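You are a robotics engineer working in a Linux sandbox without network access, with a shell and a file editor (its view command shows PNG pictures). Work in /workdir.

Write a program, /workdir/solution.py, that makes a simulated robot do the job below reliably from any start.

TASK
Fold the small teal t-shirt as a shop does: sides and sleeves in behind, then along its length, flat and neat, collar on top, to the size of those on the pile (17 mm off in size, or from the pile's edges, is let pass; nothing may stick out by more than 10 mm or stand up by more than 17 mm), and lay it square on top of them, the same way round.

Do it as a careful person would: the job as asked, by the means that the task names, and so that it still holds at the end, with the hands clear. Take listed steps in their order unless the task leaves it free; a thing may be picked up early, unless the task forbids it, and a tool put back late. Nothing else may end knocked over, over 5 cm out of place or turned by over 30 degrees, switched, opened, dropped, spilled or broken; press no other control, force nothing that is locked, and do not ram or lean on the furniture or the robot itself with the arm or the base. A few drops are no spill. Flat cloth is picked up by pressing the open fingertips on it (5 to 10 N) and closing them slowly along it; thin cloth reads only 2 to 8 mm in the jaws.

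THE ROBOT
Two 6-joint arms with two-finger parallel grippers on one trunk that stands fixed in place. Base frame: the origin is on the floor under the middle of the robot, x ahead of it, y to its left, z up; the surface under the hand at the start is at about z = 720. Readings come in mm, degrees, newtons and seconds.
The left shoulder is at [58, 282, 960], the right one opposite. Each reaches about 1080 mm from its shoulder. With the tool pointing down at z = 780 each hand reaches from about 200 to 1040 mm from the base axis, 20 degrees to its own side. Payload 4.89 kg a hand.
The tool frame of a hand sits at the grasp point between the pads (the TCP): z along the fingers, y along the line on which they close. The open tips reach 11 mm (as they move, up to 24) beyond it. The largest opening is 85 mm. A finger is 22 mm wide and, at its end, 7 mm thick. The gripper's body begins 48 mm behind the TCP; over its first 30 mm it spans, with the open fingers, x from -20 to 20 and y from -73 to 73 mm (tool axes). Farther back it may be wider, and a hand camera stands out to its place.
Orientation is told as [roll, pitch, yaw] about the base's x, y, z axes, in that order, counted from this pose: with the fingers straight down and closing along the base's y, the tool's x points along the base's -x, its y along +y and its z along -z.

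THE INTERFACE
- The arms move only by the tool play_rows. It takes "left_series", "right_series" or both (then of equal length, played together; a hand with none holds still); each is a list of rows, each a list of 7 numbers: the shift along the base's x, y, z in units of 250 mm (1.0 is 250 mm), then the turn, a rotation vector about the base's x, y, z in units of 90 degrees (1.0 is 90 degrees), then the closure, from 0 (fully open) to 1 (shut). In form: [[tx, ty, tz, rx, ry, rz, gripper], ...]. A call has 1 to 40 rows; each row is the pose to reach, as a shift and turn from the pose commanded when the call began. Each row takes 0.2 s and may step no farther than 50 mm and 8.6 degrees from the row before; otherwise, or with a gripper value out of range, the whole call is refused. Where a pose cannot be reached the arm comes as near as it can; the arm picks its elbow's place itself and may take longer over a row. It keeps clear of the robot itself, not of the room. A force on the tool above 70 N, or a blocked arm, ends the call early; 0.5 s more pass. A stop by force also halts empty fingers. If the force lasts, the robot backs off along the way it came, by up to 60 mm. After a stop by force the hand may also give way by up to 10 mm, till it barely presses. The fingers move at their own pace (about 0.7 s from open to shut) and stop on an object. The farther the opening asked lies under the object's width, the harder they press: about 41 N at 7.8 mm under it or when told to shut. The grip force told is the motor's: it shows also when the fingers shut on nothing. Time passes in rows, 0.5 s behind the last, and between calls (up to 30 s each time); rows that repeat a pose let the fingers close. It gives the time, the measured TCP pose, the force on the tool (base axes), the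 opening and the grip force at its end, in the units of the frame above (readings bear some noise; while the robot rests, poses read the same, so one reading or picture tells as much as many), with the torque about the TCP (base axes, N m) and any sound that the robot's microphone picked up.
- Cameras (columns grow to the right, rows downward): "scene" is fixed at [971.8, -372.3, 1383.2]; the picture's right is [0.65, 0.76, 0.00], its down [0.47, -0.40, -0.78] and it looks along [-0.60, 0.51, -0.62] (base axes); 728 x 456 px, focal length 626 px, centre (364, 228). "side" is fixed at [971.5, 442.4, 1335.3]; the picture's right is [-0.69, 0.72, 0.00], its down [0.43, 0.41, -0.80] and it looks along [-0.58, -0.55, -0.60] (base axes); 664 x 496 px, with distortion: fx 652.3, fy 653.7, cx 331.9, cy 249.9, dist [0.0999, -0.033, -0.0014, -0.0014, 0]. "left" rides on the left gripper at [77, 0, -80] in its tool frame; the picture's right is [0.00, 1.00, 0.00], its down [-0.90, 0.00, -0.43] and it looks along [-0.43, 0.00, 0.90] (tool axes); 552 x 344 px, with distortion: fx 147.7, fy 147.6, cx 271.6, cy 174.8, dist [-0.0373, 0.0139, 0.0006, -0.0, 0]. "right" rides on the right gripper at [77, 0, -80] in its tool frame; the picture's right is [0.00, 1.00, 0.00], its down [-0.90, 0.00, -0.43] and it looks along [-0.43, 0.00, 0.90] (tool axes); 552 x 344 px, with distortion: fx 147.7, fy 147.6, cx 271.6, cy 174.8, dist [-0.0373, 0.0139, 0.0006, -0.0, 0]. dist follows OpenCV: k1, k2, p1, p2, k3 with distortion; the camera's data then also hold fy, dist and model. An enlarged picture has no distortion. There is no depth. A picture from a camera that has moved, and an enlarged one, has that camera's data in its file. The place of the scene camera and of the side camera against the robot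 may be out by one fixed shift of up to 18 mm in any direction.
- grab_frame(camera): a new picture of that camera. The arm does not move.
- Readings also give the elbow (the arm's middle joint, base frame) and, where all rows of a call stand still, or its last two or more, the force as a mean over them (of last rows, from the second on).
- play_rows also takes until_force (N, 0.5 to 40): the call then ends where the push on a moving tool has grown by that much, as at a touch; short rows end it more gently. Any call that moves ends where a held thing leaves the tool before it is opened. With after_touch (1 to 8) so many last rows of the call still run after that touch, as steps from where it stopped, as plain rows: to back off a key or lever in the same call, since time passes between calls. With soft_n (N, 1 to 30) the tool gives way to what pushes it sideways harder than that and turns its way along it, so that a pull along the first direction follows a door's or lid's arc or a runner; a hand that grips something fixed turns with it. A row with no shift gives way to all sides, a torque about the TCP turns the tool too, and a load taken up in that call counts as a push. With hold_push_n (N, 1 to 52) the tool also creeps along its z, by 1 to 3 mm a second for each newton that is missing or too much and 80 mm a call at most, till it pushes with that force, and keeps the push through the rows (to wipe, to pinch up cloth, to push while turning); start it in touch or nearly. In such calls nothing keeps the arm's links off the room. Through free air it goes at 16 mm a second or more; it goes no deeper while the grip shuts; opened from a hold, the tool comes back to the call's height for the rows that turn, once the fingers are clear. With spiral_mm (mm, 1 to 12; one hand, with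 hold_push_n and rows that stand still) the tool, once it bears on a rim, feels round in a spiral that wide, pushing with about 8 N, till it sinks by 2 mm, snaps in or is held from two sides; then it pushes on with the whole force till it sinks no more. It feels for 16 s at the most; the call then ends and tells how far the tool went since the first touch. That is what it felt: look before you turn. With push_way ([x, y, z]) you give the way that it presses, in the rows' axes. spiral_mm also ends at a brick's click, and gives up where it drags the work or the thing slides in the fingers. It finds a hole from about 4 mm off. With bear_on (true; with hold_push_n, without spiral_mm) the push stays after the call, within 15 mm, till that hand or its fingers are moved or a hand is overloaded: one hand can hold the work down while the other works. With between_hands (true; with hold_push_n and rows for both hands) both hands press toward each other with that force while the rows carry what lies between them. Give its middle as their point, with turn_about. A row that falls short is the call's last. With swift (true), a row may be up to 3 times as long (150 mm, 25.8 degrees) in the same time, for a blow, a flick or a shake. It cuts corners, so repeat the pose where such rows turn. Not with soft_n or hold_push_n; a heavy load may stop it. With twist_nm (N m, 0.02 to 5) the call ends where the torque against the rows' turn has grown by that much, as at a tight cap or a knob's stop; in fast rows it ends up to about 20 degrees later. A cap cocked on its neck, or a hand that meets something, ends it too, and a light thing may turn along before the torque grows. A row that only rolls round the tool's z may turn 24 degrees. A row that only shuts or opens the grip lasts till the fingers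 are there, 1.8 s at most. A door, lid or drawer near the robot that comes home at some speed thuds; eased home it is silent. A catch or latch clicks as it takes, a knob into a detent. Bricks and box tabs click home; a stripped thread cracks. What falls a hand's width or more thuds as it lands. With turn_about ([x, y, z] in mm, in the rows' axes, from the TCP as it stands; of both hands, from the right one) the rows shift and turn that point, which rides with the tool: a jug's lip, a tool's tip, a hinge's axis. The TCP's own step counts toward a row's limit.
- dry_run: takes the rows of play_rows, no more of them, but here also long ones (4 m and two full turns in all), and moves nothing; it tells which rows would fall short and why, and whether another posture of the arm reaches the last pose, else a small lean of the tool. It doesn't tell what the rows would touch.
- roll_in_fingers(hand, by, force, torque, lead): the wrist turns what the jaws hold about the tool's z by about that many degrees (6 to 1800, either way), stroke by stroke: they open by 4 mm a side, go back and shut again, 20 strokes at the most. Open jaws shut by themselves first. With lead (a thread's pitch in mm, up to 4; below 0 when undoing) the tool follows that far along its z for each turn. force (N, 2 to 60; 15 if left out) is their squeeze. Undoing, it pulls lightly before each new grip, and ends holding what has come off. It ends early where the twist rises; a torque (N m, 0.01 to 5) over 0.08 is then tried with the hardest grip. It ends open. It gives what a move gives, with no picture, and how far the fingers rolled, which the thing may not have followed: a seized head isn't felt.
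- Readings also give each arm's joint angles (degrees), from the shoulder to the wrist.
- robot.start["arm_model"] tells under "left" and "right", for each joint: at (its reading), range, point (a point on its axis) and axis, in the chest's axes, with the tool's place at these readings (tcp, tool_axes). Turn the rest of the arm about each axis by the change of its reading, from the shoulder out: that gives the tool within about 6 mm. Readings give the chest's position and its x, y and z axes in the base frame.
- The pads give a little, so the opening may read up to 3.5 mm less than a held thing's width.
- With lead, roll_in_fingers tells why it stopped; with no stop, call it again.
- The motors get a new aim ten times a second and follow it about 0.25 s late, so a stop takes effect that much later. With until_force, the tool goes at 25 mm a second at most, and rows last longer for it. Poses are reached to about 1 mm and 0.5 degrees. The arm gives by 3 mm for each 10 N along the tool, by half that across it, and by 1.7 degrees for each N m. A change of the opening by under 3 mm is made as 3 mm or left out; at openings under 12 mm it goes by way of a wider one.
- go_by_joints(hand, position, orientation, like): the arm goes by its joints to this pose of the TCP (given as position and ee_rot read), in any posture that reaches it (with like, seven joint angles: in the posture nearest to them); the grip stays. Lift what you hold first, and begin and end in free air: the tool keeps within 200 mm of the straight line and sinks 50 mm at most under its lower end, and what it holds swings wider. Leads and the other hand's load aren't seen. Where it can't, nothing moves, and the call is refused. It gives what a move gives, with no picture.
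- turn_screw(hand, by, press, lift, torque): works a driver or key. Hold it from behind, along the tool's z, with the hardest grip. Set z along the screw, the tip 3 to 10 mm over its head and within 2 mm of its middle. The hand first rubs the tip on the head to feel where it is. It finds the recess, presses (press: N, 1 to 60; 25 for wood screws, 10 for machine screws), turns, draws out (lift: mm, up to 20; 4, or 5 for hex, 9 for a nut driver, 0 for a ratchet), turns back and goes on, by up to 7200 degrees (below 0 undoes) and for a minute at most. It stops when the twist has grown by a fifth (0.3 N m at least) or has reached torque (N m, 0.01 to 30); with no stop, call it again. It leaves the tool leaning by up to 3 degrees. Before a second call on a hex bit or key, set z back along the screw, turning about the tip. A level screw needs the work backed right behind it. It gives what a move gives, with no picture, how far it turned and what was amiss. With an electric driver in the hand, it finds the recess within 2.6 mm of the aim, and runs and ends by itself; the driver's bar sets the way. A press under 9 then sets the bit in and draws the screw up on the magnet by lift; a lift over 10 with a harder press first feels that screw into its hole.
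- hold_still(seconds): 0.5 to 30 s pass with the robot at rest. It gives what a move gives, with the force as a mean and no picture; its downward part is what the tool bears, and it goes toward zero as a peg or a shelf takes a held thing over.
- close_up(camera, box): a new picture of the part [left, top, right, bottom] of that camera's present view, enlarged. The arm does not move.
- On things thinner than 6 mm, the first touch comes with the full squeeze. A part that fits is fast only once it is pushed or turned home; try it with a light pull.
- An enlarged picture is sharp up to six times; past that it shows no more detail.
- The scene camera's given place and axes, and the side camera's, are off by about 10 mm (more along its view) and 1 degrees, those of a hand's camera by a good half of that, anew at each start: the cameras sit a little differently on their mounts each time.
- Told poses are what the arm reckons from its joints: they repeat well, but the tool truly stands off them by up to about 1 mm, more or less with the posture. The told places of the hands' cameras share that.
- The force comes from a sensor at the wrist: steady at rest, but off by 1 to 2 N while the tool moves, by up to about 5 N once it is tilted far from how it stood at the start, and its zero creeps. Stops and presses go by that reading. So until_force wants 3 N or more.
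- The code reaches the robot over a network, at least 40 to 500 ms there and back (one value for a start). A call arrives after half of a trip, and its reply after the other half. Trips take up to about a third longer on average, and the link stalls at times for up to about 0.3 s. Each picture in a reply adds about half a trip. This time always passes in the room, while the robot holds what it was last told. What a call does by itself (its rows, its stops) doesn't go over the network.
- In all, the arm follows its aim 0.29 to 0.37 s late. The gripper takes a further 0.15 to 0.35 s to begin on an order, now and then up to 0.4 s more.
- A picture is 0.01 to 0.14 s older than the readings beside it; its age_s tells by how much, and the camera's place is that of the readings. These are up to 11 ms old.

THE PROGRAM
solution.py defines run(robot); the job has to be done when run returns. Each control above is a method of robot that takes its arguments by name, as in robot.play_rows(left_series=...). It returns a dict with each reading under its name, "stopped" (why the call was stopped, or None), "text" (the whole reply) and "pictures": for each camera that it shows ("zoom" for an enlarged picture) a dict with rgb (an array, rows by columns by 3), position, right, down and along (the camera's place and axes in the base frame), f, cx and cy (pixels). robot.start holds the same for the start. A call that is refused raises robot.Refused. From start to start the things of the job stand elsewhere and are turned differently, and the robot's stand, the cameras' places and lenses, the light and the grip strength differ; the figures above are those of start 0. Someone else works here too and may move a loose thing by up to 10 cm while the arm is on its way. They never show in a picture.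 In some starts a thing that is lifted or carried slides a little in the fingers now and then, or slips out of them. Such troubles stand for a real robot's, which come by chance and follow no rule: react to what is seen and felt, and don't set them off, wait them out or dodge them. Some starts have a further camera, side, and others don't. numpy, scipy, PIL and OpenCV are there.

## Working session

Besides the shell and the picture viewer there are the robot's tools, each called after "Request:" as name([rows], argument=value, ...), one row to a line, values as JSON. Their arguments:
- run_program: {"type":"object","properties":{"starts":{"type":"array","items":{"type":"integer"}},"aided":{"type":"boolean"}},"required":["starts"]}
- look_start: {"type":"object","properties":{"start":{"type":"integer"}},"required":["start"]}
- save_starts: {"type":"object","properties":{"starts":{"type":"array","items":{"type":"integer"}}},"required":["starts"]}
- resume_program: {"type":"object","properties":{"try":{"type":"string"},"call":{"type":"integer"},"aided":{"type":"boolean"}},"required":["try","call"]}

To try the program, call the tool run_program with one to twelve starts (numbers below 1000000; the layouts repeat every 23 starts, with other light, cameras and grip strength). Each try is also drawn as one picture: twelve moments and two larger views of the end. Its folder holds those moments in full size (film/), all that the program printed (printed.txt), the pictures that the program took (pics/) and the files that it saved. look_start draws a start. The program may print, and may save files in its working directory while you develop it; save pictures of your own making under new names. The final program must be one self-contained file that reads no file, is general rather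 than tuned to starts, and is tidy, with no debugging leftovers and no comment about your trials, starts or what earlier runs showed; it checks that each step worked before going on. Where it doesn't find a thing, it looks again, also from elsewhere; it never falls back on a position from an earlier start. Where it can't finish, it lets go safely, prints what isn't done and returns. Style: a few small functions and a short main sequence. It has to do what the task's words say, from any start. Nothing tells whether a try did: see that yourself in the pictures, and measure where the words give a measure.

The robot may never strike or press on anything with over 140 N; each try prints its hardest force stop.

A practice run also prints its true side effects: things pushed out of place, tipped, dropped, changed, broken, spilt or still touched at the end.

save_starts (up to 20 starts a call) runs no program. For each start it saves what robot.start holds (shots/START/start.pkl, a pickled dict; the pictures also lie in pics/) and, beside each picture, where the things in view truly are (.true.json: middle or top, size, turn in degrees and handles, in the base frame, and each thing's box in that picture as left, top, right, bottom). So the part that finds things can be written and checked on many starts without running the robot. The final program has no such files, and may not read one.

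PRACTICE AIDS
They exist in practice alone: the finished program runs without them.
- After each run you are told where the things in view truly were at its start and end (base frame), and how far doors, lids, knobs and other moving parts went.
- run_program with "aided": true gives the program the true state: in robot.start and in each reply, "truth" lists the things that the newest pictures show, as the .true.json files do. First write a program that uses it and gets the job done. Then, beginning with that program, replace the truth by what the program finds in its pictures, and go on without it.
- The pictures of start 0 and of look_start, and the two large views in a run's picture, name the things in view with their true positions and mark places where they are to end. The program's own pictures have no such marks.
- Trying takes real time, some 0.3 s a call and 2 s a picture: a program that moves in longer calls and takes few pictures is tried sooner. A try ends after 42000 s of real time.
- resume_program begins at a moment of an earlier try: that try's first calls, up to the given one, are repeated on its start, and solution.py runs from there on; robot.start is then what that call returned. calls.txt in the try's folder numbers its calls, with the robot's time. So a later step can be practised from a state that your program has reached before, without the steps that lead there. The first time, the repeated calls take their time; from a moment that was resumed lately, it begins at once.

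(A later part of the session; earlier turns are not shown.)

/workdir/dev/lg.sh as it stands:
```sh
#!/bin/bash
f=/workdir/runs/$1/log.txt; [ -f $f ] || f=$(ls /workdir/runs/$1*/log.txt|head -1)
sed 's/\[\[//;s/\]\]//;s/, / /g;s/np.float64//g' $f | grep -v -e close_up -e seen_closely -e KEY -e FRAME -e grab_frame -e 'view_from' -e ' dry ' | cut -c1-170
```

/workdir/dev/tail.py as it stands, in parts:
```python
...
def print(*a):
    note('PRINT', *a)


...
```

View /workdir/dev/v.png

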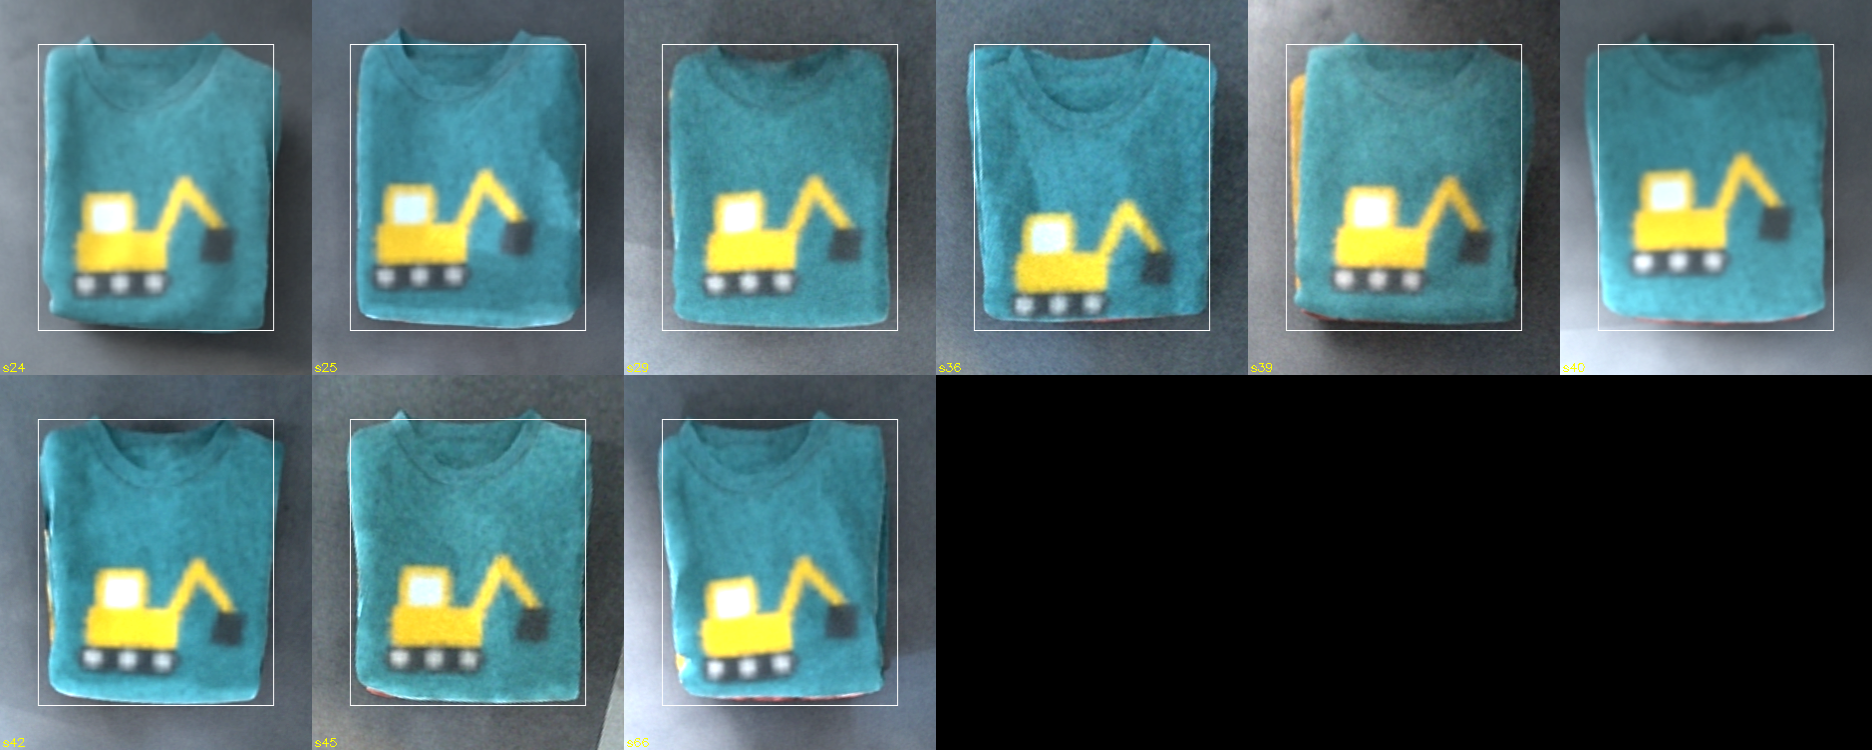

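```bash
cd /workdir/dev; ./lg.sh 023_start27 | cut -c1-190
```

```text
1 [5s t=2.0] survey l[137 215 385 0 0 0] F[0.1 -0.2 -0.2] w85.2 r[137 -215 385 0 0 0] F[-0.1 0.0 -0.5] w85.2  
      T 224 -20 1] [201 43 1] [186 83 5] [260 -94 1 neck [229 103 1] open 0.24 top 793.0
4 [17s t=5.8] survey l[197 190 330 -75 0 0] F[0.0 -0.3 0.3] w85.2 r[196 -190 330 75 0 0] F[-0.4 -0.7 0.3] w85.2  
7 [27s t=9.7] survey l[197 230 260 0 14 0] F[-0.2 -0.4 0.7] w85.2 r[197 -230 260 0 14 0] F[0.3 -0.6 -0.4] w85.2  
10 [36s t=13.2] survey l[197 250 340 65 0 0] F[0.3 0.0 0.2] w85.2 r[197 -250 340 -65 0 0] F[-0.1 0.0 -0.3] w85.2  
      T 220 -20 1] [198 43 1] [183 83 5] [255 -95 1 neck [226 103 1] open 0.24 top 793.0
   = look_at_pile Box(centre=([ 222.59 -267.33]) axis=([ 1.   -0.09]) length=(227.9680606633351) width=(187.07643239227056))
   = table_end -501.5708293504474
   = pile_height 62.8907643960645
   = look_at_pile Box(centre=([ 222.4 -266.9]) axis=([ 1.   -0.09]) length=(227.25942711946936) width=(186.72441559825342))
   = survey (([ 197. -126.]) Box(centre=([ 222.4 -392.9]) axis=([ 1.   -0.09]) length=(227.25942711946936) width=(186.72441559825342)) (62.8907643960645))
   = hem_place (430 0)
      T 220 -146 1] [198 -83 1] [183 -43 5] [255 -221 1 neck [226 -23 1] open 0.24 top 793.0
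21 [104s t=36.3] spread>open_up>take_heap>pinch>approach l[196 -23 109 -71 3 -7] F[0.0 -0.5 0.2] w45.3 r[260 -221 108 108 -2 8] F[-0.5 -0.3 -0.3] w45.3  
22 [141s t=38.2] fold>spread>open_up>take_heap>pinch l[196 -22 -1 -71 3 -7] F[-0.4 -0.5 0.8] w45.3 r[261 -222 1 108 -2 7] F[-0.2 -0.5 3.1] w45.3  
      T 220 -146 1] [198 -83 1] [185 -44 1] [255 -221 1 neck [228 -18 1] open 0.24 top 789.0
23 [438s t=45.2] fold>spread>open_up>take_heap>pinch l[195 -22 16 -71 3 -8] F[-0.1 -0.2 -0.1] w4.3 r[260 -222 16 108 -2 8] F[-0.5 -1.1 -1.1] w7.1  
      T 220 -146 1] [198 -83 1] [185 -42 6] [260 -217 16 neck [211 -17 4] open 0.21 top 791.0
24 [562s t=48.6] open_up>hang_and_lay l[0 105 450 -90 0 0] F[0.3 0.2 -0.6] w4.0 r[-1 -104 450 90 0 0] F[0.4 -0.2 -0.7] w6.8  
      T -11 -161 199] [14 51 107] [21 81 298] [1 -100 448 neck [12 107 432] open 0.15 top 1195.0
25 [670s t=51.7] fold>spread>open_up>hang_and_lay l[0 134 450 -90 0 0] F[0.3 -2.2 -0.5] w4.0 r[-1 -133 450 90 0 0] F[-0.5 1.1 -0.8] w6.8 stopped in row 12 (left hand): th
      T -15 -164 193] [18 71 109] [30 107 302] [1 -128 449 neck [10 121 445] open 0.13 top 1195.0
      T -17 -162 193] [17 73 109] [31 106 302] [1 -128 449 neck [10 121 445] open 0.12 top 1195.0
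27 [914s t=57.4] open_up>hang_and_lay l[400 131 8 -90 -4 -3] F[-0.7 -1.7 -0.1] w4.0 r[400 -131 8 90 2 6] F[-0.2 0.4 -1.1] w6.8  
      T 139 -192 4] [30 79 5] [239 122 1] [401 -127 7 neck [406 118 5] open 0.7 top 759.0
   = hang_and_lay 0
28 [1017s t=60.1] fold>spread>open_up>let_go l[434 131 78 -90 4 -6] F[-0.4 -0.7 0.0] w44.0  
      T 139 -192 4] [31 79 5] [240 121 1] [401 -127 7 neck [407 102 2] open 0.7 top 761.0
      T 139 -192 4] [31 79 5] [240 121 1] [402 -127 7 neck [407 102 2] open 0.7 top 761.0
31 [1306s t=67.2] fold>spread>open_up>pinch>approach l[257 177 108 0 0 0] F[-0.1 -0.5 0.3] w40.3  
33 [1402s t=69.4] fold>spread>open_up>pinch l[257 175 2 0 0 0] F[-1.5 -0.2 7.5] w40.9  
      T 139 -192 4] [31 79 5] [240 121 1] [401 -127 7 neck [407 102 2] open 0.7 top 760.0
34 [1699s t=71.7] fold>spread>open_up>pinch l[257 176 15 0 0 0] F[0.2 -0.7 0.0] w3.1  
      T 141 -185 4] [35 88 6] [238 137 1] [402 -127 7 neck [408 102 2] open 0.71 top 758.0
35 [2002s t=75.7] lay_out>hang_and_lay l[-1 185 450 -90 0 0] F[-0.3 -2.8 -0.6] w3.1 r[-2 -185 449 90 0 0] F[-0.4 2.6 0.0] w6.8  
      T -54 -78 211] [-39 197 230] [23 221 380] [0 -180 447 neck [25 6 324] open 0.18 top 1194.0
36 [2076s t=77.8] spread>open_up>lay_out>hang_and_lay l[0 196 450 -90 0 -1] F[-0.1 -5.2 0.0] w3.1 r[-2 -196 449 90 0 0] F[-0.2 4.6 -0.5] w6.8 stopped in row 7 (right hand
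      T -29 -93 210] [-20 182 219] [24 222 371] [-1 -191 447 neck [25 3 336] open 0.15 top 1194.0
      T -33 -92 211] [-23 182 219] [25 223 372] [-1 -191 447 neck [27 3 336] open 0.15 top 1194.0
38 [2313s t=83.7] lay_out>hang_and_lay l[400 193 10 -90 -6 -1] F[-0.7 -3.6 1.3] w3.1 r[401 -194 9 90 -2 4] F[-0.8 3.8 0.0] w6.8  
      T 155 -103 9] [173 199 4] [346 238 1] [403 -189 8 neck [293 2 2] open 0.6 top 754.0
   = hang_and_lay 0
39 [2448s t=87.4] fold>spread>open_up>lay_out>let_go l[435 194 157 -90 4 -3] F[0.1 -0.1 0.2] w31.9 r[436 -194 158 90 8 7] F[0.0 -1.2 -0.3] w31.9  
      T 160 -103 9] [172 200 4] [345 241 1] [410 -171 1 neck [292 8 2] open 0.61 top 748.0
   = hem_corners {'left': ([174. 200.]) 'right': ([ 156. -108.])}
42 [2489s t=99.6] fold>spread>turn_by_hem>pinch>approach l[250 386 299 0 -1 0] F[-0.1 -0.3 0.0] w85.2 r[179 183 109 87 5 -1] F[-0.5 -0.4 0.0] w31.9  
44 [2520s t=101.9] fold>spread>turn_by_hem>pinch r[177 183 1 87 5 -1] F[-0.2 -1.1 3.9] w31.9  
      T 160 -103 9] [173 200 6] [345 241 1] [410 -171 1 neck [292 8 2] open 0.61 top 748.0
45 [2594s t=104.0] fold>spread>turn_by_hem>pinch r[176 183 16 87 5 -1] F[0.8 -0.3 -0.5] w2.8  
      T 159 -104 9] [177 199 19] [342 245 1] [410 -171 1 neck [290 9 2] open 0.61 top 751.0
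46 [2762s t=108.0] fold>spread>turn_by_hem r[388 -103 120 2 5 2] F[0.4 -0.3 -0.7] w2.5  
      T 160 -107 8] [406 -102 124] [413 207 1] [410 -171 1 neck [289 7 2] open 0.41 top 856.0
      T 160 -107 8] [406 -102 125] [417 206 1] [410 -171 1 neck [290 8 2] open 0.41 top 856.0
      T 160 -107 8] [406 -101 125] [417 206 1] [410 -171 1 neck [290 8 2] open 0.41 top 856.0
49 [2999s t=114.0] fold>spread>turn_by_hem>pinch>approach l[163 -101 109 87 5 -1] F[-0.3 -0.2 0.1] w31.9  
      T 160 -107 8] [406 -102 125] [417 206 1] [410 -171 1 neck [290 8 2] open 0.41 top 856.0
51 [3083s t=116.3] fold>spread>turn_by_hem>pinch l[162 -101 1 87 5 -1] F[-1.1 0.3 5.1] w31.9  
      T 159 -107 5] [406 -102 125] [417 206 1] [410 -171 1 neck [289 7 2] open 0.41 top 856.0
52 [3170s t=118.4] fold>spread>turn_by_hem>pinch l[162 -100 15 87 5 -1] F[-0.3 0.0 -0.4] w2.8  
      T 161 -111 24] [406 -102 125] [420 203 1] [409 -175 1 neck [286 7 2] open 0.42 top 856.0
53 [3393s t=124.8] fold>spread>turn_by_hem l[274 15 449 -90 9 -4] F[-0.7 -0.6 -0.3] w2.5 r[275 -217 450 -90 3 2] F[-0.2 0.4 -0.5] w2.5  
      T 273 29 458] [278 -237 452] [242 -271 102] [327 31 110 neck [258 -114 32] open 0.16 top 1185.0
54 [3464s t=127.4] lay_out>hang_and_lay l[0 131 449 -90 0 1] F[0.0 -0.6 -0.6] w2.5 r[2 -131 450 -90 0 1] F[-0.2 1.0 -0.8] w2.5  
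      T 0 145 458] [4 -150 452] [-47 -173 102] [1 176 106 neck [-47 -14 37] open 0.16 top 1185.0
55 [3526s t=129.7] spread>turn_by_hem>lay_out>hang_and_lay l[0 145 449 -90 0 0] F[-0.5 -3.2 -0.2] w2.5 r[2 -145 450 -90 0 1] F[-0.1 2.5 -0.5] w2.5 stopped in row 8 (left 
      T 0 158 457] [4 -165 452] [-2 -176 102] [15 178 105 neck [-18 -18 38] open 0.13 top 1184.0
      T 0 158 457] [4 -164 452] [-2 -174 102] [22 176 104 neck [-17 -18 38] open 0.12 top 1185.0
57 [3713s t=135.8] lay_out>hang_and_lay l[430 143 9 -90 2 -4] F[-1.0 -2.9 0.6] w2.5 r[430 -143 8 -90 7 8] F[-0.6 1.7 -0.5] w2.5  
      T 429 157 18] [432 -163 10] [112 -234 9] [93 177 13 neck [23 -14 2] open 0.92 top 753.0
   = hang_and_lay 0
58 [3774s t=139.2] fold>spread>turn_by_hem>lay_out>let_go l[464 144 159 -90 12 -7] F[-0.2 -0.4 0.2] w31.6 r[464 -144 158 -90 17 11] F[-0.4 -1.5 -1.1] w32.5  
      T 436 157 16] [456 -126 2] [126 -235 8] [93 178 13 neck [26 -14 2] open 0.92 top 753.0
   = lies_flat True
   = body_area 126736
   = body Box(centre=array([233.958  -2.023]) axis=array([-0.999 -0.046]) length=(436.21495993635494) width=(308.76032776304714)) left 84.4
   = side_bound 153.60261685319944
61 [3806s t=149.2] fold_sides>fold_side>fold_side>pinch>approach l[389 157 110 2 0 -2] F[-0.8 0.0 -0.3] w31.6 r[250 -386 301 0 0 0] F[-0.3 0.0 -0.3] w85.2  
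63 [3830s t=151.4] fold>fold_sides>fold_side>fold_side>pinch l[390 159 1 2 0 -2] F[-0.4 -0.1 1.4] w31.6  
64 [3897s t=153.7] fold>fold_sides>fold_side>fold_side>pinch l[390 144 17 2 0 -2] F[-0.4 0.2 -0.5] w1.9  
      T 441 150 26] [456 -126 2] [126 -235 8] [95 179 13 neck [27 -13 2] open 0.92 top 753.0
65 [3999s t=156.9] fold_side>fold_side>turn_over l[392 27 17 2 12 20] F[0.1 1.0 0.1] w1.9  
      T 436 12 19] [456 -126 2] [126 -235 8] [128 171 13 neck [28 -8 2] open 0.81 top 753.0
66 [4042s t=159.2] fold>fold_sides>fold_side>fold_side>let_go l[393 -7 87 3 17 18] F[0.4 0.1 -0.2] w27.9  
      T 437 14 6] [456 -126 2] [126 -235 8] [128 171 13 neck [28 -8 2] open 0.81 top 753.0
69 [4062s t=165.6] fold_sides>fold_side>fold_side>pinch>approach l[138 178 110 3 0 -3] F[-0.8 -0.1 -0.3] w32.5 r[250 -385 301 0 0 0] F[0.3 -0.1 -0.4] w85.2  
71 [4097s t=167.8] fold>fold_sides>fold_side>fold_side>pinch l[138 173 2 3 0 -3] F[-1.6 0.5 5.6] w32.9  
      T 437 14 6] [456 -126 2] [126 -235 8] [128 171 5 neck [28 -8 2] open 0.81 top 749.0
72 [4173s t=169.9] fold>fold_sides>fold_side>fold_side>pinch l[138 164 17 3 0 -3] F[-0.5 0.2 -0.6] w4.0  
      T 437 14 7] [456 -126 2] [126 -235 8] [124 164 19 neck [29 -7 2] open 0.81 top 752.0
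73 [4236s t=172.0] fold_side>fold_side>turn_over l[111 12 24 2 0 0] F[-0.2 0.1 -0.4] w4.0  
      T 437 13 7] [456 -126 2] [125 -236 8] [97 12 27 neck [26 -11 2] open 0.74 top 760.0
      T 437 13 7] [456 -126 2] [125 -236 8] [97 12 27 neck [26 -11 2] open 0.74 top 759.0
   = side_bound 94.91383457639581
75 [4286s t=173.5] fold_sides>fold_side>fold_side l[112 -3 24 2 0 0] F[-0.3 0.3 -0.4] w4.0  
      T 437 13 6] [456 -126 2] [126 -236 8] [98 -3 27 neck [25 -14 2] open 0.73 top 760.0
      T 437 13 6] [456 -126 2] [126 -236 8] [98 -3 27 neck [25 -14 2] open 0.73 top 759.0
   = side_bound 88.8742700022728
77 [4381s t=176.2] fold_sides>fold_side>fold_side l[112 -12 25 2 -2 45] F[0.9 1.6 -0.8] w4.0  
      T 437 13 6] [456 -126 2] [126 -236 8] [99 -14 28 neck [25 -14 2] open 0.73 top 758.0
78 [4428s t=178.3] fold>fold_sides>fold_side>fold_side>let_go l[114 -47 94 2 -2 45] F[1.2 1.7 -0.8] w27.9  
      T 437 13 6] [456 -126 2] [126 -236 8] [98 -16 19 neck [24 -14 2] open 0.73 top 752.0
   = side_bound 87.26850841173803
   = side_bound 88.62402739386557
   = side_bound 90.14208400181253
   = body Box(centre=array([233.958  -2.023]) axis=array([-0.999 -0.046]) length=(436.21495993635494) width=(308.76032776304714)) right 82.2
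   = side_bound 150.72168507204933
81 [4454s t=186.3] fold_sides>fold_side>fold_side>pinch>approach l[250 386 300 0 0 0] F[-0.2 -0.2 -0.2] w85.2 r[406 -142 110 3 6 3] F[-0.6 -0.4 -0.1] w31.9  
83 [4477s t=188.6] fold>fold_sides>fold_side>fold_side>pinch r[406 -143 1 3 5 2] F[0.0 -0.2 1.0] w31.9  
84 [4557s t=191.0] fold>fold_sides>fold_side>fold_side>pinch r[405 -129 16 3 5 2] F[-0.1 -0.2 -1.0] w1.2  
      T 438 15 7] [452 -127 4] [126 -238 8] [99 -16 19 neck [25 -15 2] open 0.71 top 752.0
85 [4709s t=195.8] fold_side>fold_side>turn_over r[394 -15 17 3 25 -13] F[0.4 -0.2 -0.1] w0.0  
      T 438 15 6] [440 -22 12] [156 -226 9] [99 -16 19 neck [25 -15 2] open 0.62 top 752.0
PRINT Beginning anew: the shirt slipped from the fingers
86 [4749s t=197.7] fold>withdraw r[394 -15 17 3 25 -13] F[0.4 0.1 0.2] w40.0  
      T 438 15 6] [440 -23 10] [156 -226 9] [99 -16 19 neck [25 -15 2] open 0.63 top 752.0
87 [4761s t=201.4] fold>withdraw l[250 385 300 0 0 0] F[-0.3 0.6 -0.4] w85.2 r[250 -386 301 0 0 0] F[-0.3 0.5 -0.5] w85.2  
   = hem_place (430 0)
92 [4807s t=214.1] spread>open_up>take_heap>pinch>approach l[432 84 109 -160 11 3] F[-0.1 -0.2 0.1] w44.0 r[49 -55 109 21 8 3] F[0.3 -0.6 -0.3] w44.3  
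93 [4838s t=216.0] fold>spread>open_up>take_heap>pinch l[432 84 1 -160 9 3] F[-0.9 0.4 4.2] w44.3 r[49 -55 0 21 8 3] F[-0.3 -0.8 2.0] w44.3  
      T 438 15 7] [440 -23 10] [156 -226 9] [99 -16 19 neck [26 -16 2] open 0.63 top 752.0
94 [4997s t=219.8] fold>spread>open_up>take_heap>pinch l[432 84 16 -160 9 3] F[-0.6 -0.2 -0.6] w4.3 r[49 -55 16 21 8 3] F[0.3 -0.1 -1.0] w3.7  
      T 444 39 6] [436 -11 11] [144 -208 9] [102 -20 29 neck [33 -36 8] open 0.56 top 765.0
95 [5145s t=223.8] open_up>hang_and_lay l[-1 204 450 -90 0 0] F[-0.1 -0.4 -0.6] w4.3 r[0 -204 451 90 0 0] F[-0.9 0.2 -0.4] w3.7  
      T 11 201 408] [1 149 248] [3 -198 262] [-37 -34 253 neck [-7 -212 426] open 0.17 top 1191.0
96 [5250s t=226.6] fold>spread>open_up>hang_and_lay l[0 227 451 -90 0 0] F[-0.2 -2.8 -0.5] w4.3 r[0 -226 451 90 0 0] F[-0.6 3.1 -0.5] w3.7 stopped in row 10 (right hand):
      T 7 212 406] [-19 132 273] [7 -189 268] [-30 -18 291 neck [-9 -225 434] open 0.17 top 1192.0
      T 7 211 406] [-16 133 273] [7 -189 268] [-33 -18 291 neck [-9 -225 434] open 0.17 top 1192.0
98 [5531s t=232.2] open_up>hang_and_lay l[399 224 9 -90 -7 -1] F[-0.6 -1.5 0.4] w4.0 r[400 -224 8 90 -4 3] F[-0.5 2.4 -0.3] w3.7  
      T 367 211 3] [224 138 9] [220 -194 3] [221 -22 9 neck [377 -224 9] open 0.51 top 758.0
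   = hang_and_lay 0
99 [5632s t=235.0] fold>spread>open_up>let_go l[433 224 78 -90 1 -3] F[0.1 -0.1 -0.2] w44.0  
      T 378 186 2] [231 137 9] [219 -205 3] [219 -31 8 neck [378 -228 6] open 0.52 top 752.0
      T 378 186 2] [231 137 9] [219 -205 3] [219 -31 8 neck [378 -229 6] open 0.52 top 752.0
102 [5869s t=242.2] fold>spread>open_up>pinch>approach l[239 129 108 0 0 0] F[-0.2 0.4 -0.4] w40.0  
104 [5943s t=244.4] fold>spread>open_up>pinch l[240 131 0 0 0 0] F[-0.5 0.7 3.4] w40.3  
      T 378 186 2] [230 135 8] [219 -205 3] [219 -31 8 neck [378 -229 6] open 0.52 top 752.0
105 [6022s t=246.5] fold>spread>open_up>pinch l[240 130 16 0 0 0] F[-0.1 -0.3 -0.4] w2.8  
      T 380 189 3] [234 130 32] [219 -205 2] [217 -26 8 neck [376 -227 8] open 0.5 top 752.0
106 [6172s t=250.4] lay_out>hang_and_lay l[0 185 449 -90 0 0] F[-0.1 -0.3 -0.5] w2.8 r[0 -186 450 90 0 0] F[0.1 0.8 -0.7] w3.7  
      T 4 131 199] [-1 191 466] [-13 -107 285] [-30 56 338 neck [-11 -185 433] open 0.18 top 1191.0
107 [6357s t=253.4] spread>open_up>lay_out>hang_and_lay l[-1 210 449 -90 0 0] F[0.0 -2.4 -0.7] w2.8 r[0 -211 449 90 0 0] F[0.1 3.6 -0.3] w3.7 stopped in row 12 (right han
      T 25 91 215] [-1 216 466] [7 -95 314] [-32 40 358 neck [-10 -207 437] open 0.18 top 1190.0
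      T 28 92 214] [-1 216 466] [9 -95 314] [-29 40 357 neck [-10 -207 437] open 0.18 top 1190.0
109 [6654s t=259.1] lay_out>hang_and_lay l[400 208 9 -90 -7 -1] F[-0.7 -2.0 -0.1] w2.8 r[399 -208 9 90 -3 4] F[-0.3 2.4 0.2] w3.7  
      T 158 98 12] [402 214 26] [262 -94 3] [315 44 37 neck [381 -205 14] open 0.4 top 761.0
   = hang_and_lay 0
110 [6743s t=262.2] fold>spread>open_up>lay_out>let_go l[435 209 159 -90 4 -4] F[-0.2 0.2 -0.1] w31.6 r[434 -208 158 90 8 6] F[-0.6 -1.1 -1.1] w32.5  
      T 158 105 12] [431 196 18] [271 -72 2] [317 63 39 neck [393 -172 26] open 0.39 top 762.0
PRINT Not done: the hem does not lie open
113 [6780s t=271.7] _run_code>withdraw l[250 385 301 0 0 0] F[-0.2 0.6 -0.3] w85.2 r[249 -385 300 0 0 0] F[0.1 0.1 -0.5] w85.2  
```

```bash
cd /workdir/dev; python3 lk.py 023 1,2,3,4,5,6,7,8,9,10 2 5 27; cat fin.py hc.py strips.py
```

```text
import sys
from lk import *
def packet_of(L):
    m=re.findall(r'= packet Box\(centre=array\((.*?)\), axis=array\((.*?)\), length=(.*?), width=(.*?)\) Box\(centre=array\((.*?)\), axis=array\((.*?)\), length=(.*?), width=(.*?)\) (.*)',L)
    return [np.array(eval(x)) for x in m[-1]] if m else None
def framed(a,cc,aa):
    b=Arms.__new__(Arms); b.origin=a.origin+a.turn.apply([*cc,0]); b.turn=a.turn*Rotation.from_euler('z',heading(aa),degrees=True); b.mount=a.mount; return b
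if __name__=='__main__':
    run=sys.argv[1]; S=sys.argv[2:] or sorted([d.split('start')[1] for d in glob.glob(f'../runs/{run}_start*')],key=int)
    ims=[]
    for s in S:
        d=f'../runs/{run}_start{s}'; a,P=pics(d); L=open(d+'/log.txt').read(); m=packet_of(L)
        if not m: continue
        c,ax,ln,w,pc,pax,pl,pw,h=m
        pk=[p for p in P if 'fold_length' in p[1]][-1:]; fn=[p for p in P if 'check_result' in p[1]][-1:]
        if not fn: continue
        for p,cc,aa,z in((pk[0],c,ax,14),(fn[0],pc,pax,h+10)):
            im=tile(framed(a,cc,aa),p[2],p[3],(0,0),(150,125),1.0,z,f's{s}',0); cv2.rectangle(im,(125-94,150-114),(125+94,150+114),(255,255,255),1); ims.append(im)
    mont(ims,6,'v.png',(250,300))
from fin import *
exec(open('p_act.py').read())
from end import last_pile
for run in sys.argv[1].split(','):
  for s in sorted([d.split('start')[1] for d in glob.glob(f'../runs/{run}_start*')],key=int):
    L=open(f'../runs/{run}_start{s}/log.txt').read(); m=packet_of(L)
    if not m: continue
    c,ax=m[:2]; cur=None; out={}
    for l in L.split('\n'):
        g=re.match(r'\d+ (?:\[.*?\] |close_up \w+ |grab_frame \w+ )(\S+)',l)
        t=re.match(r'      T (\[\[.*?\]\]) neck',l)
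        if t: cur=np.array(eval(t.group(1)),float)
        if g:
            k=g.group(1)
            if k.endswith('fold_length>pinch>approach'): out['strip']=cur
            if k.endswith('stack>pinch>approach'): out['packet']=cur
    pile=last_pile(L)
    F=lambda Q,c,ax,sg=1:' '.join('(%4d %4d %2d)'%((q[:2]-c)@ax,sg*(q[:2]-c)@perp(ax),q[2]) for q in Q[:2])
    print(run,'s%-3s'%s,'sh' if 'depth' in L.split('\n')[0] else '  ','strip',F(out['strip'],c,ax),'packet',F(out['packet'],c,ax),'end',F(cur,pile.centre,pile.axis))
import sys
from fin import *
exec(open('p_act.py').read())
run=sys.argv[1]; S=sys.argv[2:] or sorted([d.split('start')[1] for d in glob.glob(f'../runs/{run}_start*')],key=int); ims=[]
for s in S:
    d=f'../runs/{run}_start{s}'; a,P=pics(d); L=open(d+'/log.txt').read()
    fs=[p for p in P if 'fold_sides>look' in p[1]]
    if len(fs)<2: continue
    p=fs[-1]; box=fit_box(shirt_points(a,dict(load(p[2]),hand=p[3]),10),-AHEAD,(0.5,0.87))
    im=tile(framed(a,box.centre,-box.axis),p[2],p[3],(0,0),(240,120),0.8,10,f's{s}',0); ims.append(im)
mont(ims,6,'v.png',(300,600))
```

View /workdir/dev/v.png

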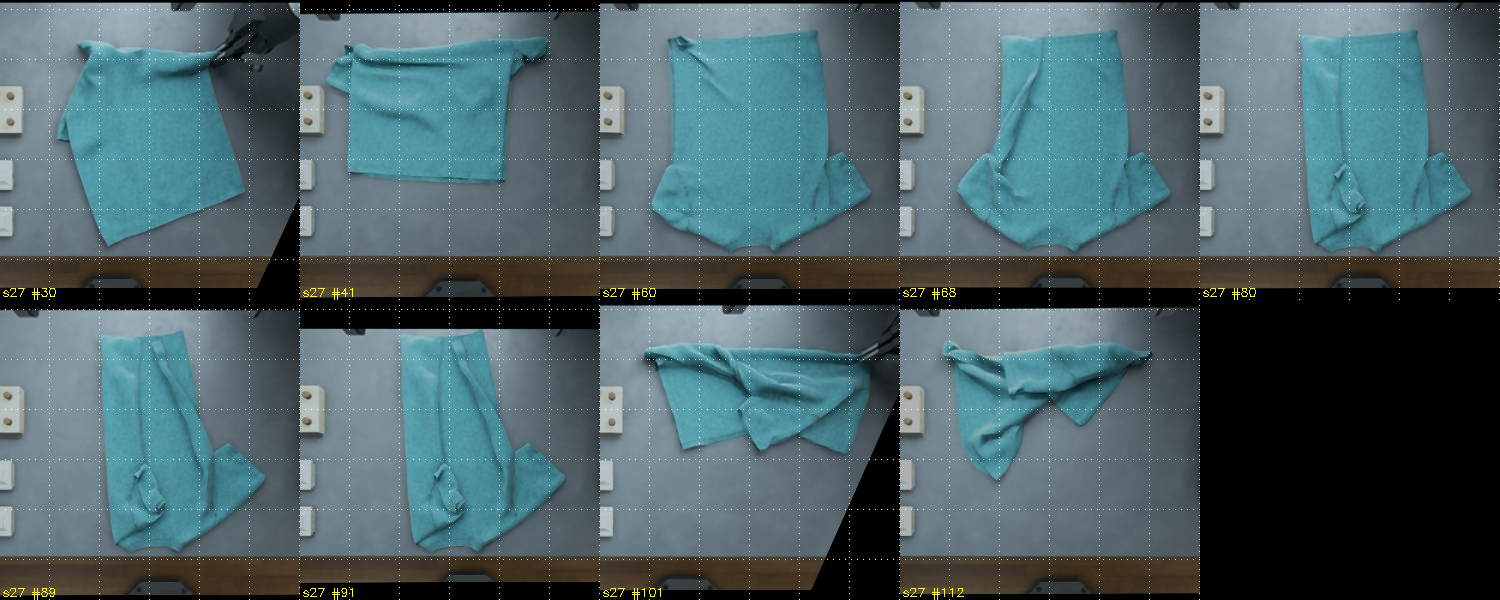

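```bash
cd /workdir/dev; cat > gw.py <<'E'
import re,glob,sys,collections
D=collections.defaultdict(list)
for run in sys.argv[1].split(','):
  for d in sorted(glob.glob(f'../runs/{run}_start*')):
    L=[l for l in open(d+'/log.txt').read().split('\n') if re.match(r'\d+ \[',l)]
    cnt=collections.Counter()
    for i,l in enumerate(L):
        who=l.split()[3]
        if who.endswith('pinch') and L[i-1].split()[3]==who and not L[i+1].split()[3]==who:
            k=who.split('>')[-2]
            prev={h:(float(f),int(z)) for h,z,f in re.findall(r'([lr])\[\S+ \S+ (\S+) .*?\] F\[\S+ \S+ (\S+)\]',L[i-1])}
            nxt={h:float(w) for h,w in re.findall(r'([lr])\[.*?\] F\[.*?\] w(\S+)',L[i+1])}
            for h,w in re.findall(r'([lr])\[.*?\] F\[.*?\] w(\S+)',l):
                if k=='fold_side': k2=k+('_edge' if cnt[k,h]==0 else '_sleeve'); cnt[k,h]+=1
                else: k2=k
                D[k2+' '+h].append((float(w),prev.get(h,(0,0))[0],nxt.get(h,-1),d.split('/')[-1].replace('_start','/')))
for k,v in sorted(D.items()):
    v.sort(); print(k,len(v),' '.join('%.1f'%x[0] for x in v)); print('     low:',v[:4])
E
python3 gw.py 020,022,023
```

```text
fold_length l 32 2.3 2.7 2.7 2.9 3.0 3.0 3.1 3.1 3.2 3.2 3.2 3.3 3.3 3.5 3.6 3.6 3.6 3.6 3.7 3.7 4.0 4.0 4.0 4.1 4.1 4.1 4.2 4.3 4.5 4.5 4.8 5.2
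     low: [(2.3, 5.4, 2.3, '023/25'), (2.7, 3.9, 2.7, '023/39'), (2.7, 4.0, 2.7, '022/43'), (2.9, 5.1, 3.2, '023/45')]
fold_length r 32 2.7 2.7 2.8 2.9 2.9 2.9 3.1 3.2 3.2 3.2 3.2 3.3 3.3 3.3 3.4 3.5 3.6 3.6 3.7 3.8 4.0 4.1 4.1 4.2 4.3 4.4 4.4 4.5 4.8 5.2 5.2 5.7
     low: [(2.7, 4.7, 2.7, '022/26'), (2.7, 7.7, 2.7, '023/39'), (2.8, 5.3, 2.8, '023/24'), (2.9, 3.9, 2.9, '023/29')]
fold_side_edge l 35 1.5 1.5 1.6 1.7 1.9 1.9 1.9 2.0 2.0 2.0 2.0 2.0 2.0 2.1 2.3 2.3 2.3 2.3 2.3 2.4 2.4 2.4 2.4 2.4 2.4 2.4 2.4 2.4 2.4 2.5 2.5 2.7 2.8 2.9 3.2
     low: [(1.5, 4.0, 1.5, '020/2'), (1.5, 4.6, 1.5, '022/276'), (1.6, 3.5, 1.6, '022/32'), (1.7, 5.4, 1.7, '022/35')]
fold_side_edge r 35 0.7 1.2 1.3 1.5 1.6 1.7 1.9 1.9 1.9 1.9 1.9 1.9 2.0 2.0 2.0 2.0 2.0 2.0 2.0 2.0 2.0 2.0 2.1 2.1 2.1 2.3 2.3 2.3 2.3 2.3 2.4 2.4 2.4 2.4 2.5
     low: [(0.7, 0.9, 0.7, '023/45'), (1.2, 1.0, 0.0, '023/27'), (1.3, 2.0, 1.3, '022/37'), (1.5, 4.4, 1.5, '020/2')]
fold_side_sleeve l 35 2.2 2.3 2.3 2.3 2.3 2.4 2.4 2.4 2.4 2.4 2.4 2.4 2.5 2.7 2.7 2.7 2.7 2.8 2.9 3.0 3.0 3.1 3.2 3.2 3.2 3.2 3.3 3.3 3.5 3.5 3.6 3.6 3.7 4.0 4.3
     low: [(2.2, 1.2, 2.2, '020/17'), (2.3, 2.3, 2.3, '023/24'), (2.3, 3.5, 2.3, '022/34'), (2.3, 6.2, 2.3, '020/22')]
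fold_side_sleeve r 34 2.3 2.3 2.4 2.4 2.5 2.6 2.7 2.7 2.7 2.7 2.8 2.8 2.8 2.9 2.9 2.9 2.9 3.0 3.1 3.1 3.2 3.2 3.2 3.2 3.2 3.3 3.4 3.5 3.5 3.7 4.0 4.0 4.4 4.4
     low: [(2.3, 6.8, 2.3, '022/35'), (2.3, 7.6, 2.3, '020/11'), (2.4, 7.7, 2.4, '022/30'), (2.4, 8.0, 2.4, '020/19')]
lay_by_hem l 7 1.6 1.9 2.4 2.4 3.1 3.2 4.6
     low: [(1.6, 4.8, 1.6, '020/9'), (1.9, 6.1, 1.9, '022/26'), (2.4, 3.3, 2.4, '020/8'), (2.4, 4.6, 2.4, '020/8')]
lay_by_hem r 7 1.9 2.3 2.4 2.4 2.4 2.4 2.7
     low: [(1.9, 3.3, 1.9, '022/26'), (2.3, 4.2, 2.3, '022/26'), (2.4, 3.4, 2.4, '020/8'), (2.4, 4.1, 2.4, '023/41')]
open_up l 37 1.5 2.3 2.3 2.3 2.3 2.3 2.3 2.4 2.4 2.4 2.4 2.4 2.4 2.4 2.4 2.5 2.7 2.8 2.8 2.9 2.9 2.9 2.9 2.9 3.1 3.1 3.1 3.1 3.2 3.2 3.6 3.6 3.7 3.9 4.1 4.1 4.1
     low: [(1.5, 7.8, 1.5, '023/40'), (2.3, 6.0, 2.3, '023/29'), (2.3, 6.3, 2.3, '022/35'), (2.3, 6.5, 2.3, '022/37')]
stack l 32 4.3 5.6 5.7 6.0 6.1 6.1 6.3 6.4 6.4 6.4 6.5 6.5 6.7 6.7 6.8 6.8 6.8 6.8 6.8 6.8 6.9 7.0 7.0 7.1 7.2 7.2 7.3 7.3 7.6 7.6 7.9 8.4
     low: [(4.3, 10.4, 4.3, '020/19'), (5.6, 12.9, 5.6, '020/1'), (5.7, 10.8, 5.1, '023/39'), (6.0, 7.9, 6.0, '023/24')]
stack r 32 5.2 5.5 5.6 5.9 5.9 6.0 6.0 6.1 6.3 6.3 6.4 6.5 6.5 6.5 6.5 6.5 6.5 6.5 6.5 6.7 6.7 6.7 6.8 6.8 6.8 6.8 6.8 6.9 7.0 7.1 7.2 7.2
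     low: [(5.2, 12.6, 5.2, '020/1'), (5.5, 9.8, 5.5, '023/24'), (5.6, 7.7, 5.6, '022/37'), (5.9, 9.1, 5.9, '022/30')]
take_heap l 37 3.8 3.9 4.0 4.1 4.1 4.1 4.2 4.3 4.3 4.3 4.3 4.3 4.3 4.3 4.4 4.4 4.4 4.4 4.4 4.4 4.4 4.5 4.5 4.5 4.5 4.6 4.8 4.8 4.8 4.9 4.9 5.0 5.0 5.2 5.6 5.6 5.6
     low: [(3.8, 0.6, 3.8, '020/13'), (3.9, 0.9, 3.9, '023/24'), (4.0, 0.8, 3.6, '020/1'), (4.1, 0.0, 3.7, '020/17')]
take_heap r 37 3.7 3.9 4.3 4.6 4.6 4.7 4.8 4.8 4.8 4.8 4.8 4.9 4.9 5.0 5.1 5.1 5.3 5.4 5.5 5.5 5.5 5.6 5.7 5.9 5.9 6.0 6.0 6.1 6.1 6.1 6.3 6.4 6.4 6.9 6.9 7.1 7.2
     low: [(3.7, 2.0, 3.7, '023/27'), (3.9, 6.5, 3.9, '022/32'), (4.3, 4.7, 4.3, '020/19'), (4.6, 7.7, 4.6, '022/34')]
turn_by_hem l 36 1.6 1.6 1.9 1.9 1.9 1.9 2.0 2.0 2.0 2.0 2.3 2.3 2.3 2.3 2.3 2.3 2.4 2.4 2.4 2.4 2.4 2.4 2.5 2.5 2.5 2.7 2.7 2.7 2.7 2.7 2.8 2.8 2.8 2.9 2.9 3.0
     low: [(1.6, 4.1, 1.6, '020/1'), (1.6, 5.9, 1.6, '023/41'), (1.9, 3.8, 1.9, '020/19'), (1.9, 4.1, 1.5, '022/34')]
turn_by_hem r 36 1.7 1.9 1.9 2.0 2.0 2.0 2.0 2.1 2.1 2.1 2.2 2.2 2.3 2.3 2.3 2.3 2.3 2.3 2.4 2.4 2.4 2.4 2.5 2.7 2.7 2.8 2.8 2.8 2.8 3.0 3.1 3.1 3.2 3.3 3.5 3.9
     low: [(1.7, 3.5, 1.7, '022/38'), (1.9, 4.0, 1.6, '020/6'), (1.9, 4.9, 1.9, '022/26'), (2.0, 1.9, 2.0, '023/25')]
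```

```bash
cd /workdir/dev; python3 hc.py 023; python3 strips.py 023
```

```text
023 s24     strip ( 316   20 14) ( 308   -4 17) packet ( -93   12  4) ( -78  -10  7) end (  99   41 67) (  74  -49 69)
023 s25     strip ( 312   -7  7) ( 305  -11 19) packet ( -91   -2 10) ( -68  -18  6) end (  90    1 64) (  63  -30 69)
023 s29     strip ( 304    0 21) ( 304  -13 29) packet ( -89    3  4) ( -83  -10  3) end (  79    9 85) (  78  -30 74)
023 s36     strip ( 331    2 16) ( 321  -12 24) packet ( -83   19 -36) ( -83  -21 -37) end ( 109   38 71) ( 107  -39 73)
023 s39     strip ( 317    5 17) ( 308   -3 29) packet ( -94    5  4) ( -91  -16  3) end (  85   12 68) (  84  -51 69)
023 s40     strip ( 299    5 16) ( 295   -2 19) packet ( -83    3 14) ( -70  -17 15) end (  80   46 69) (  64  -31 67)
023 s42     strip ( 323    8 18) ( 316   -3 21) packet ( -96   22  6) ( -89   -2  5) end ( 105   47 67) (  78  -28 79)
023 s45     strip ( 312    4 18) ( 311  -12 15) packet ( -97    5  6) ( -85  -19  4) end ( 104   47 67) (  84  -48 69)
023 s66     strip ( 320    3 14) ( 304    2 28) packet (-100   -1 -9) ( -90   -5 -5) end ( 100   20 68) (  90  -25 72)
```

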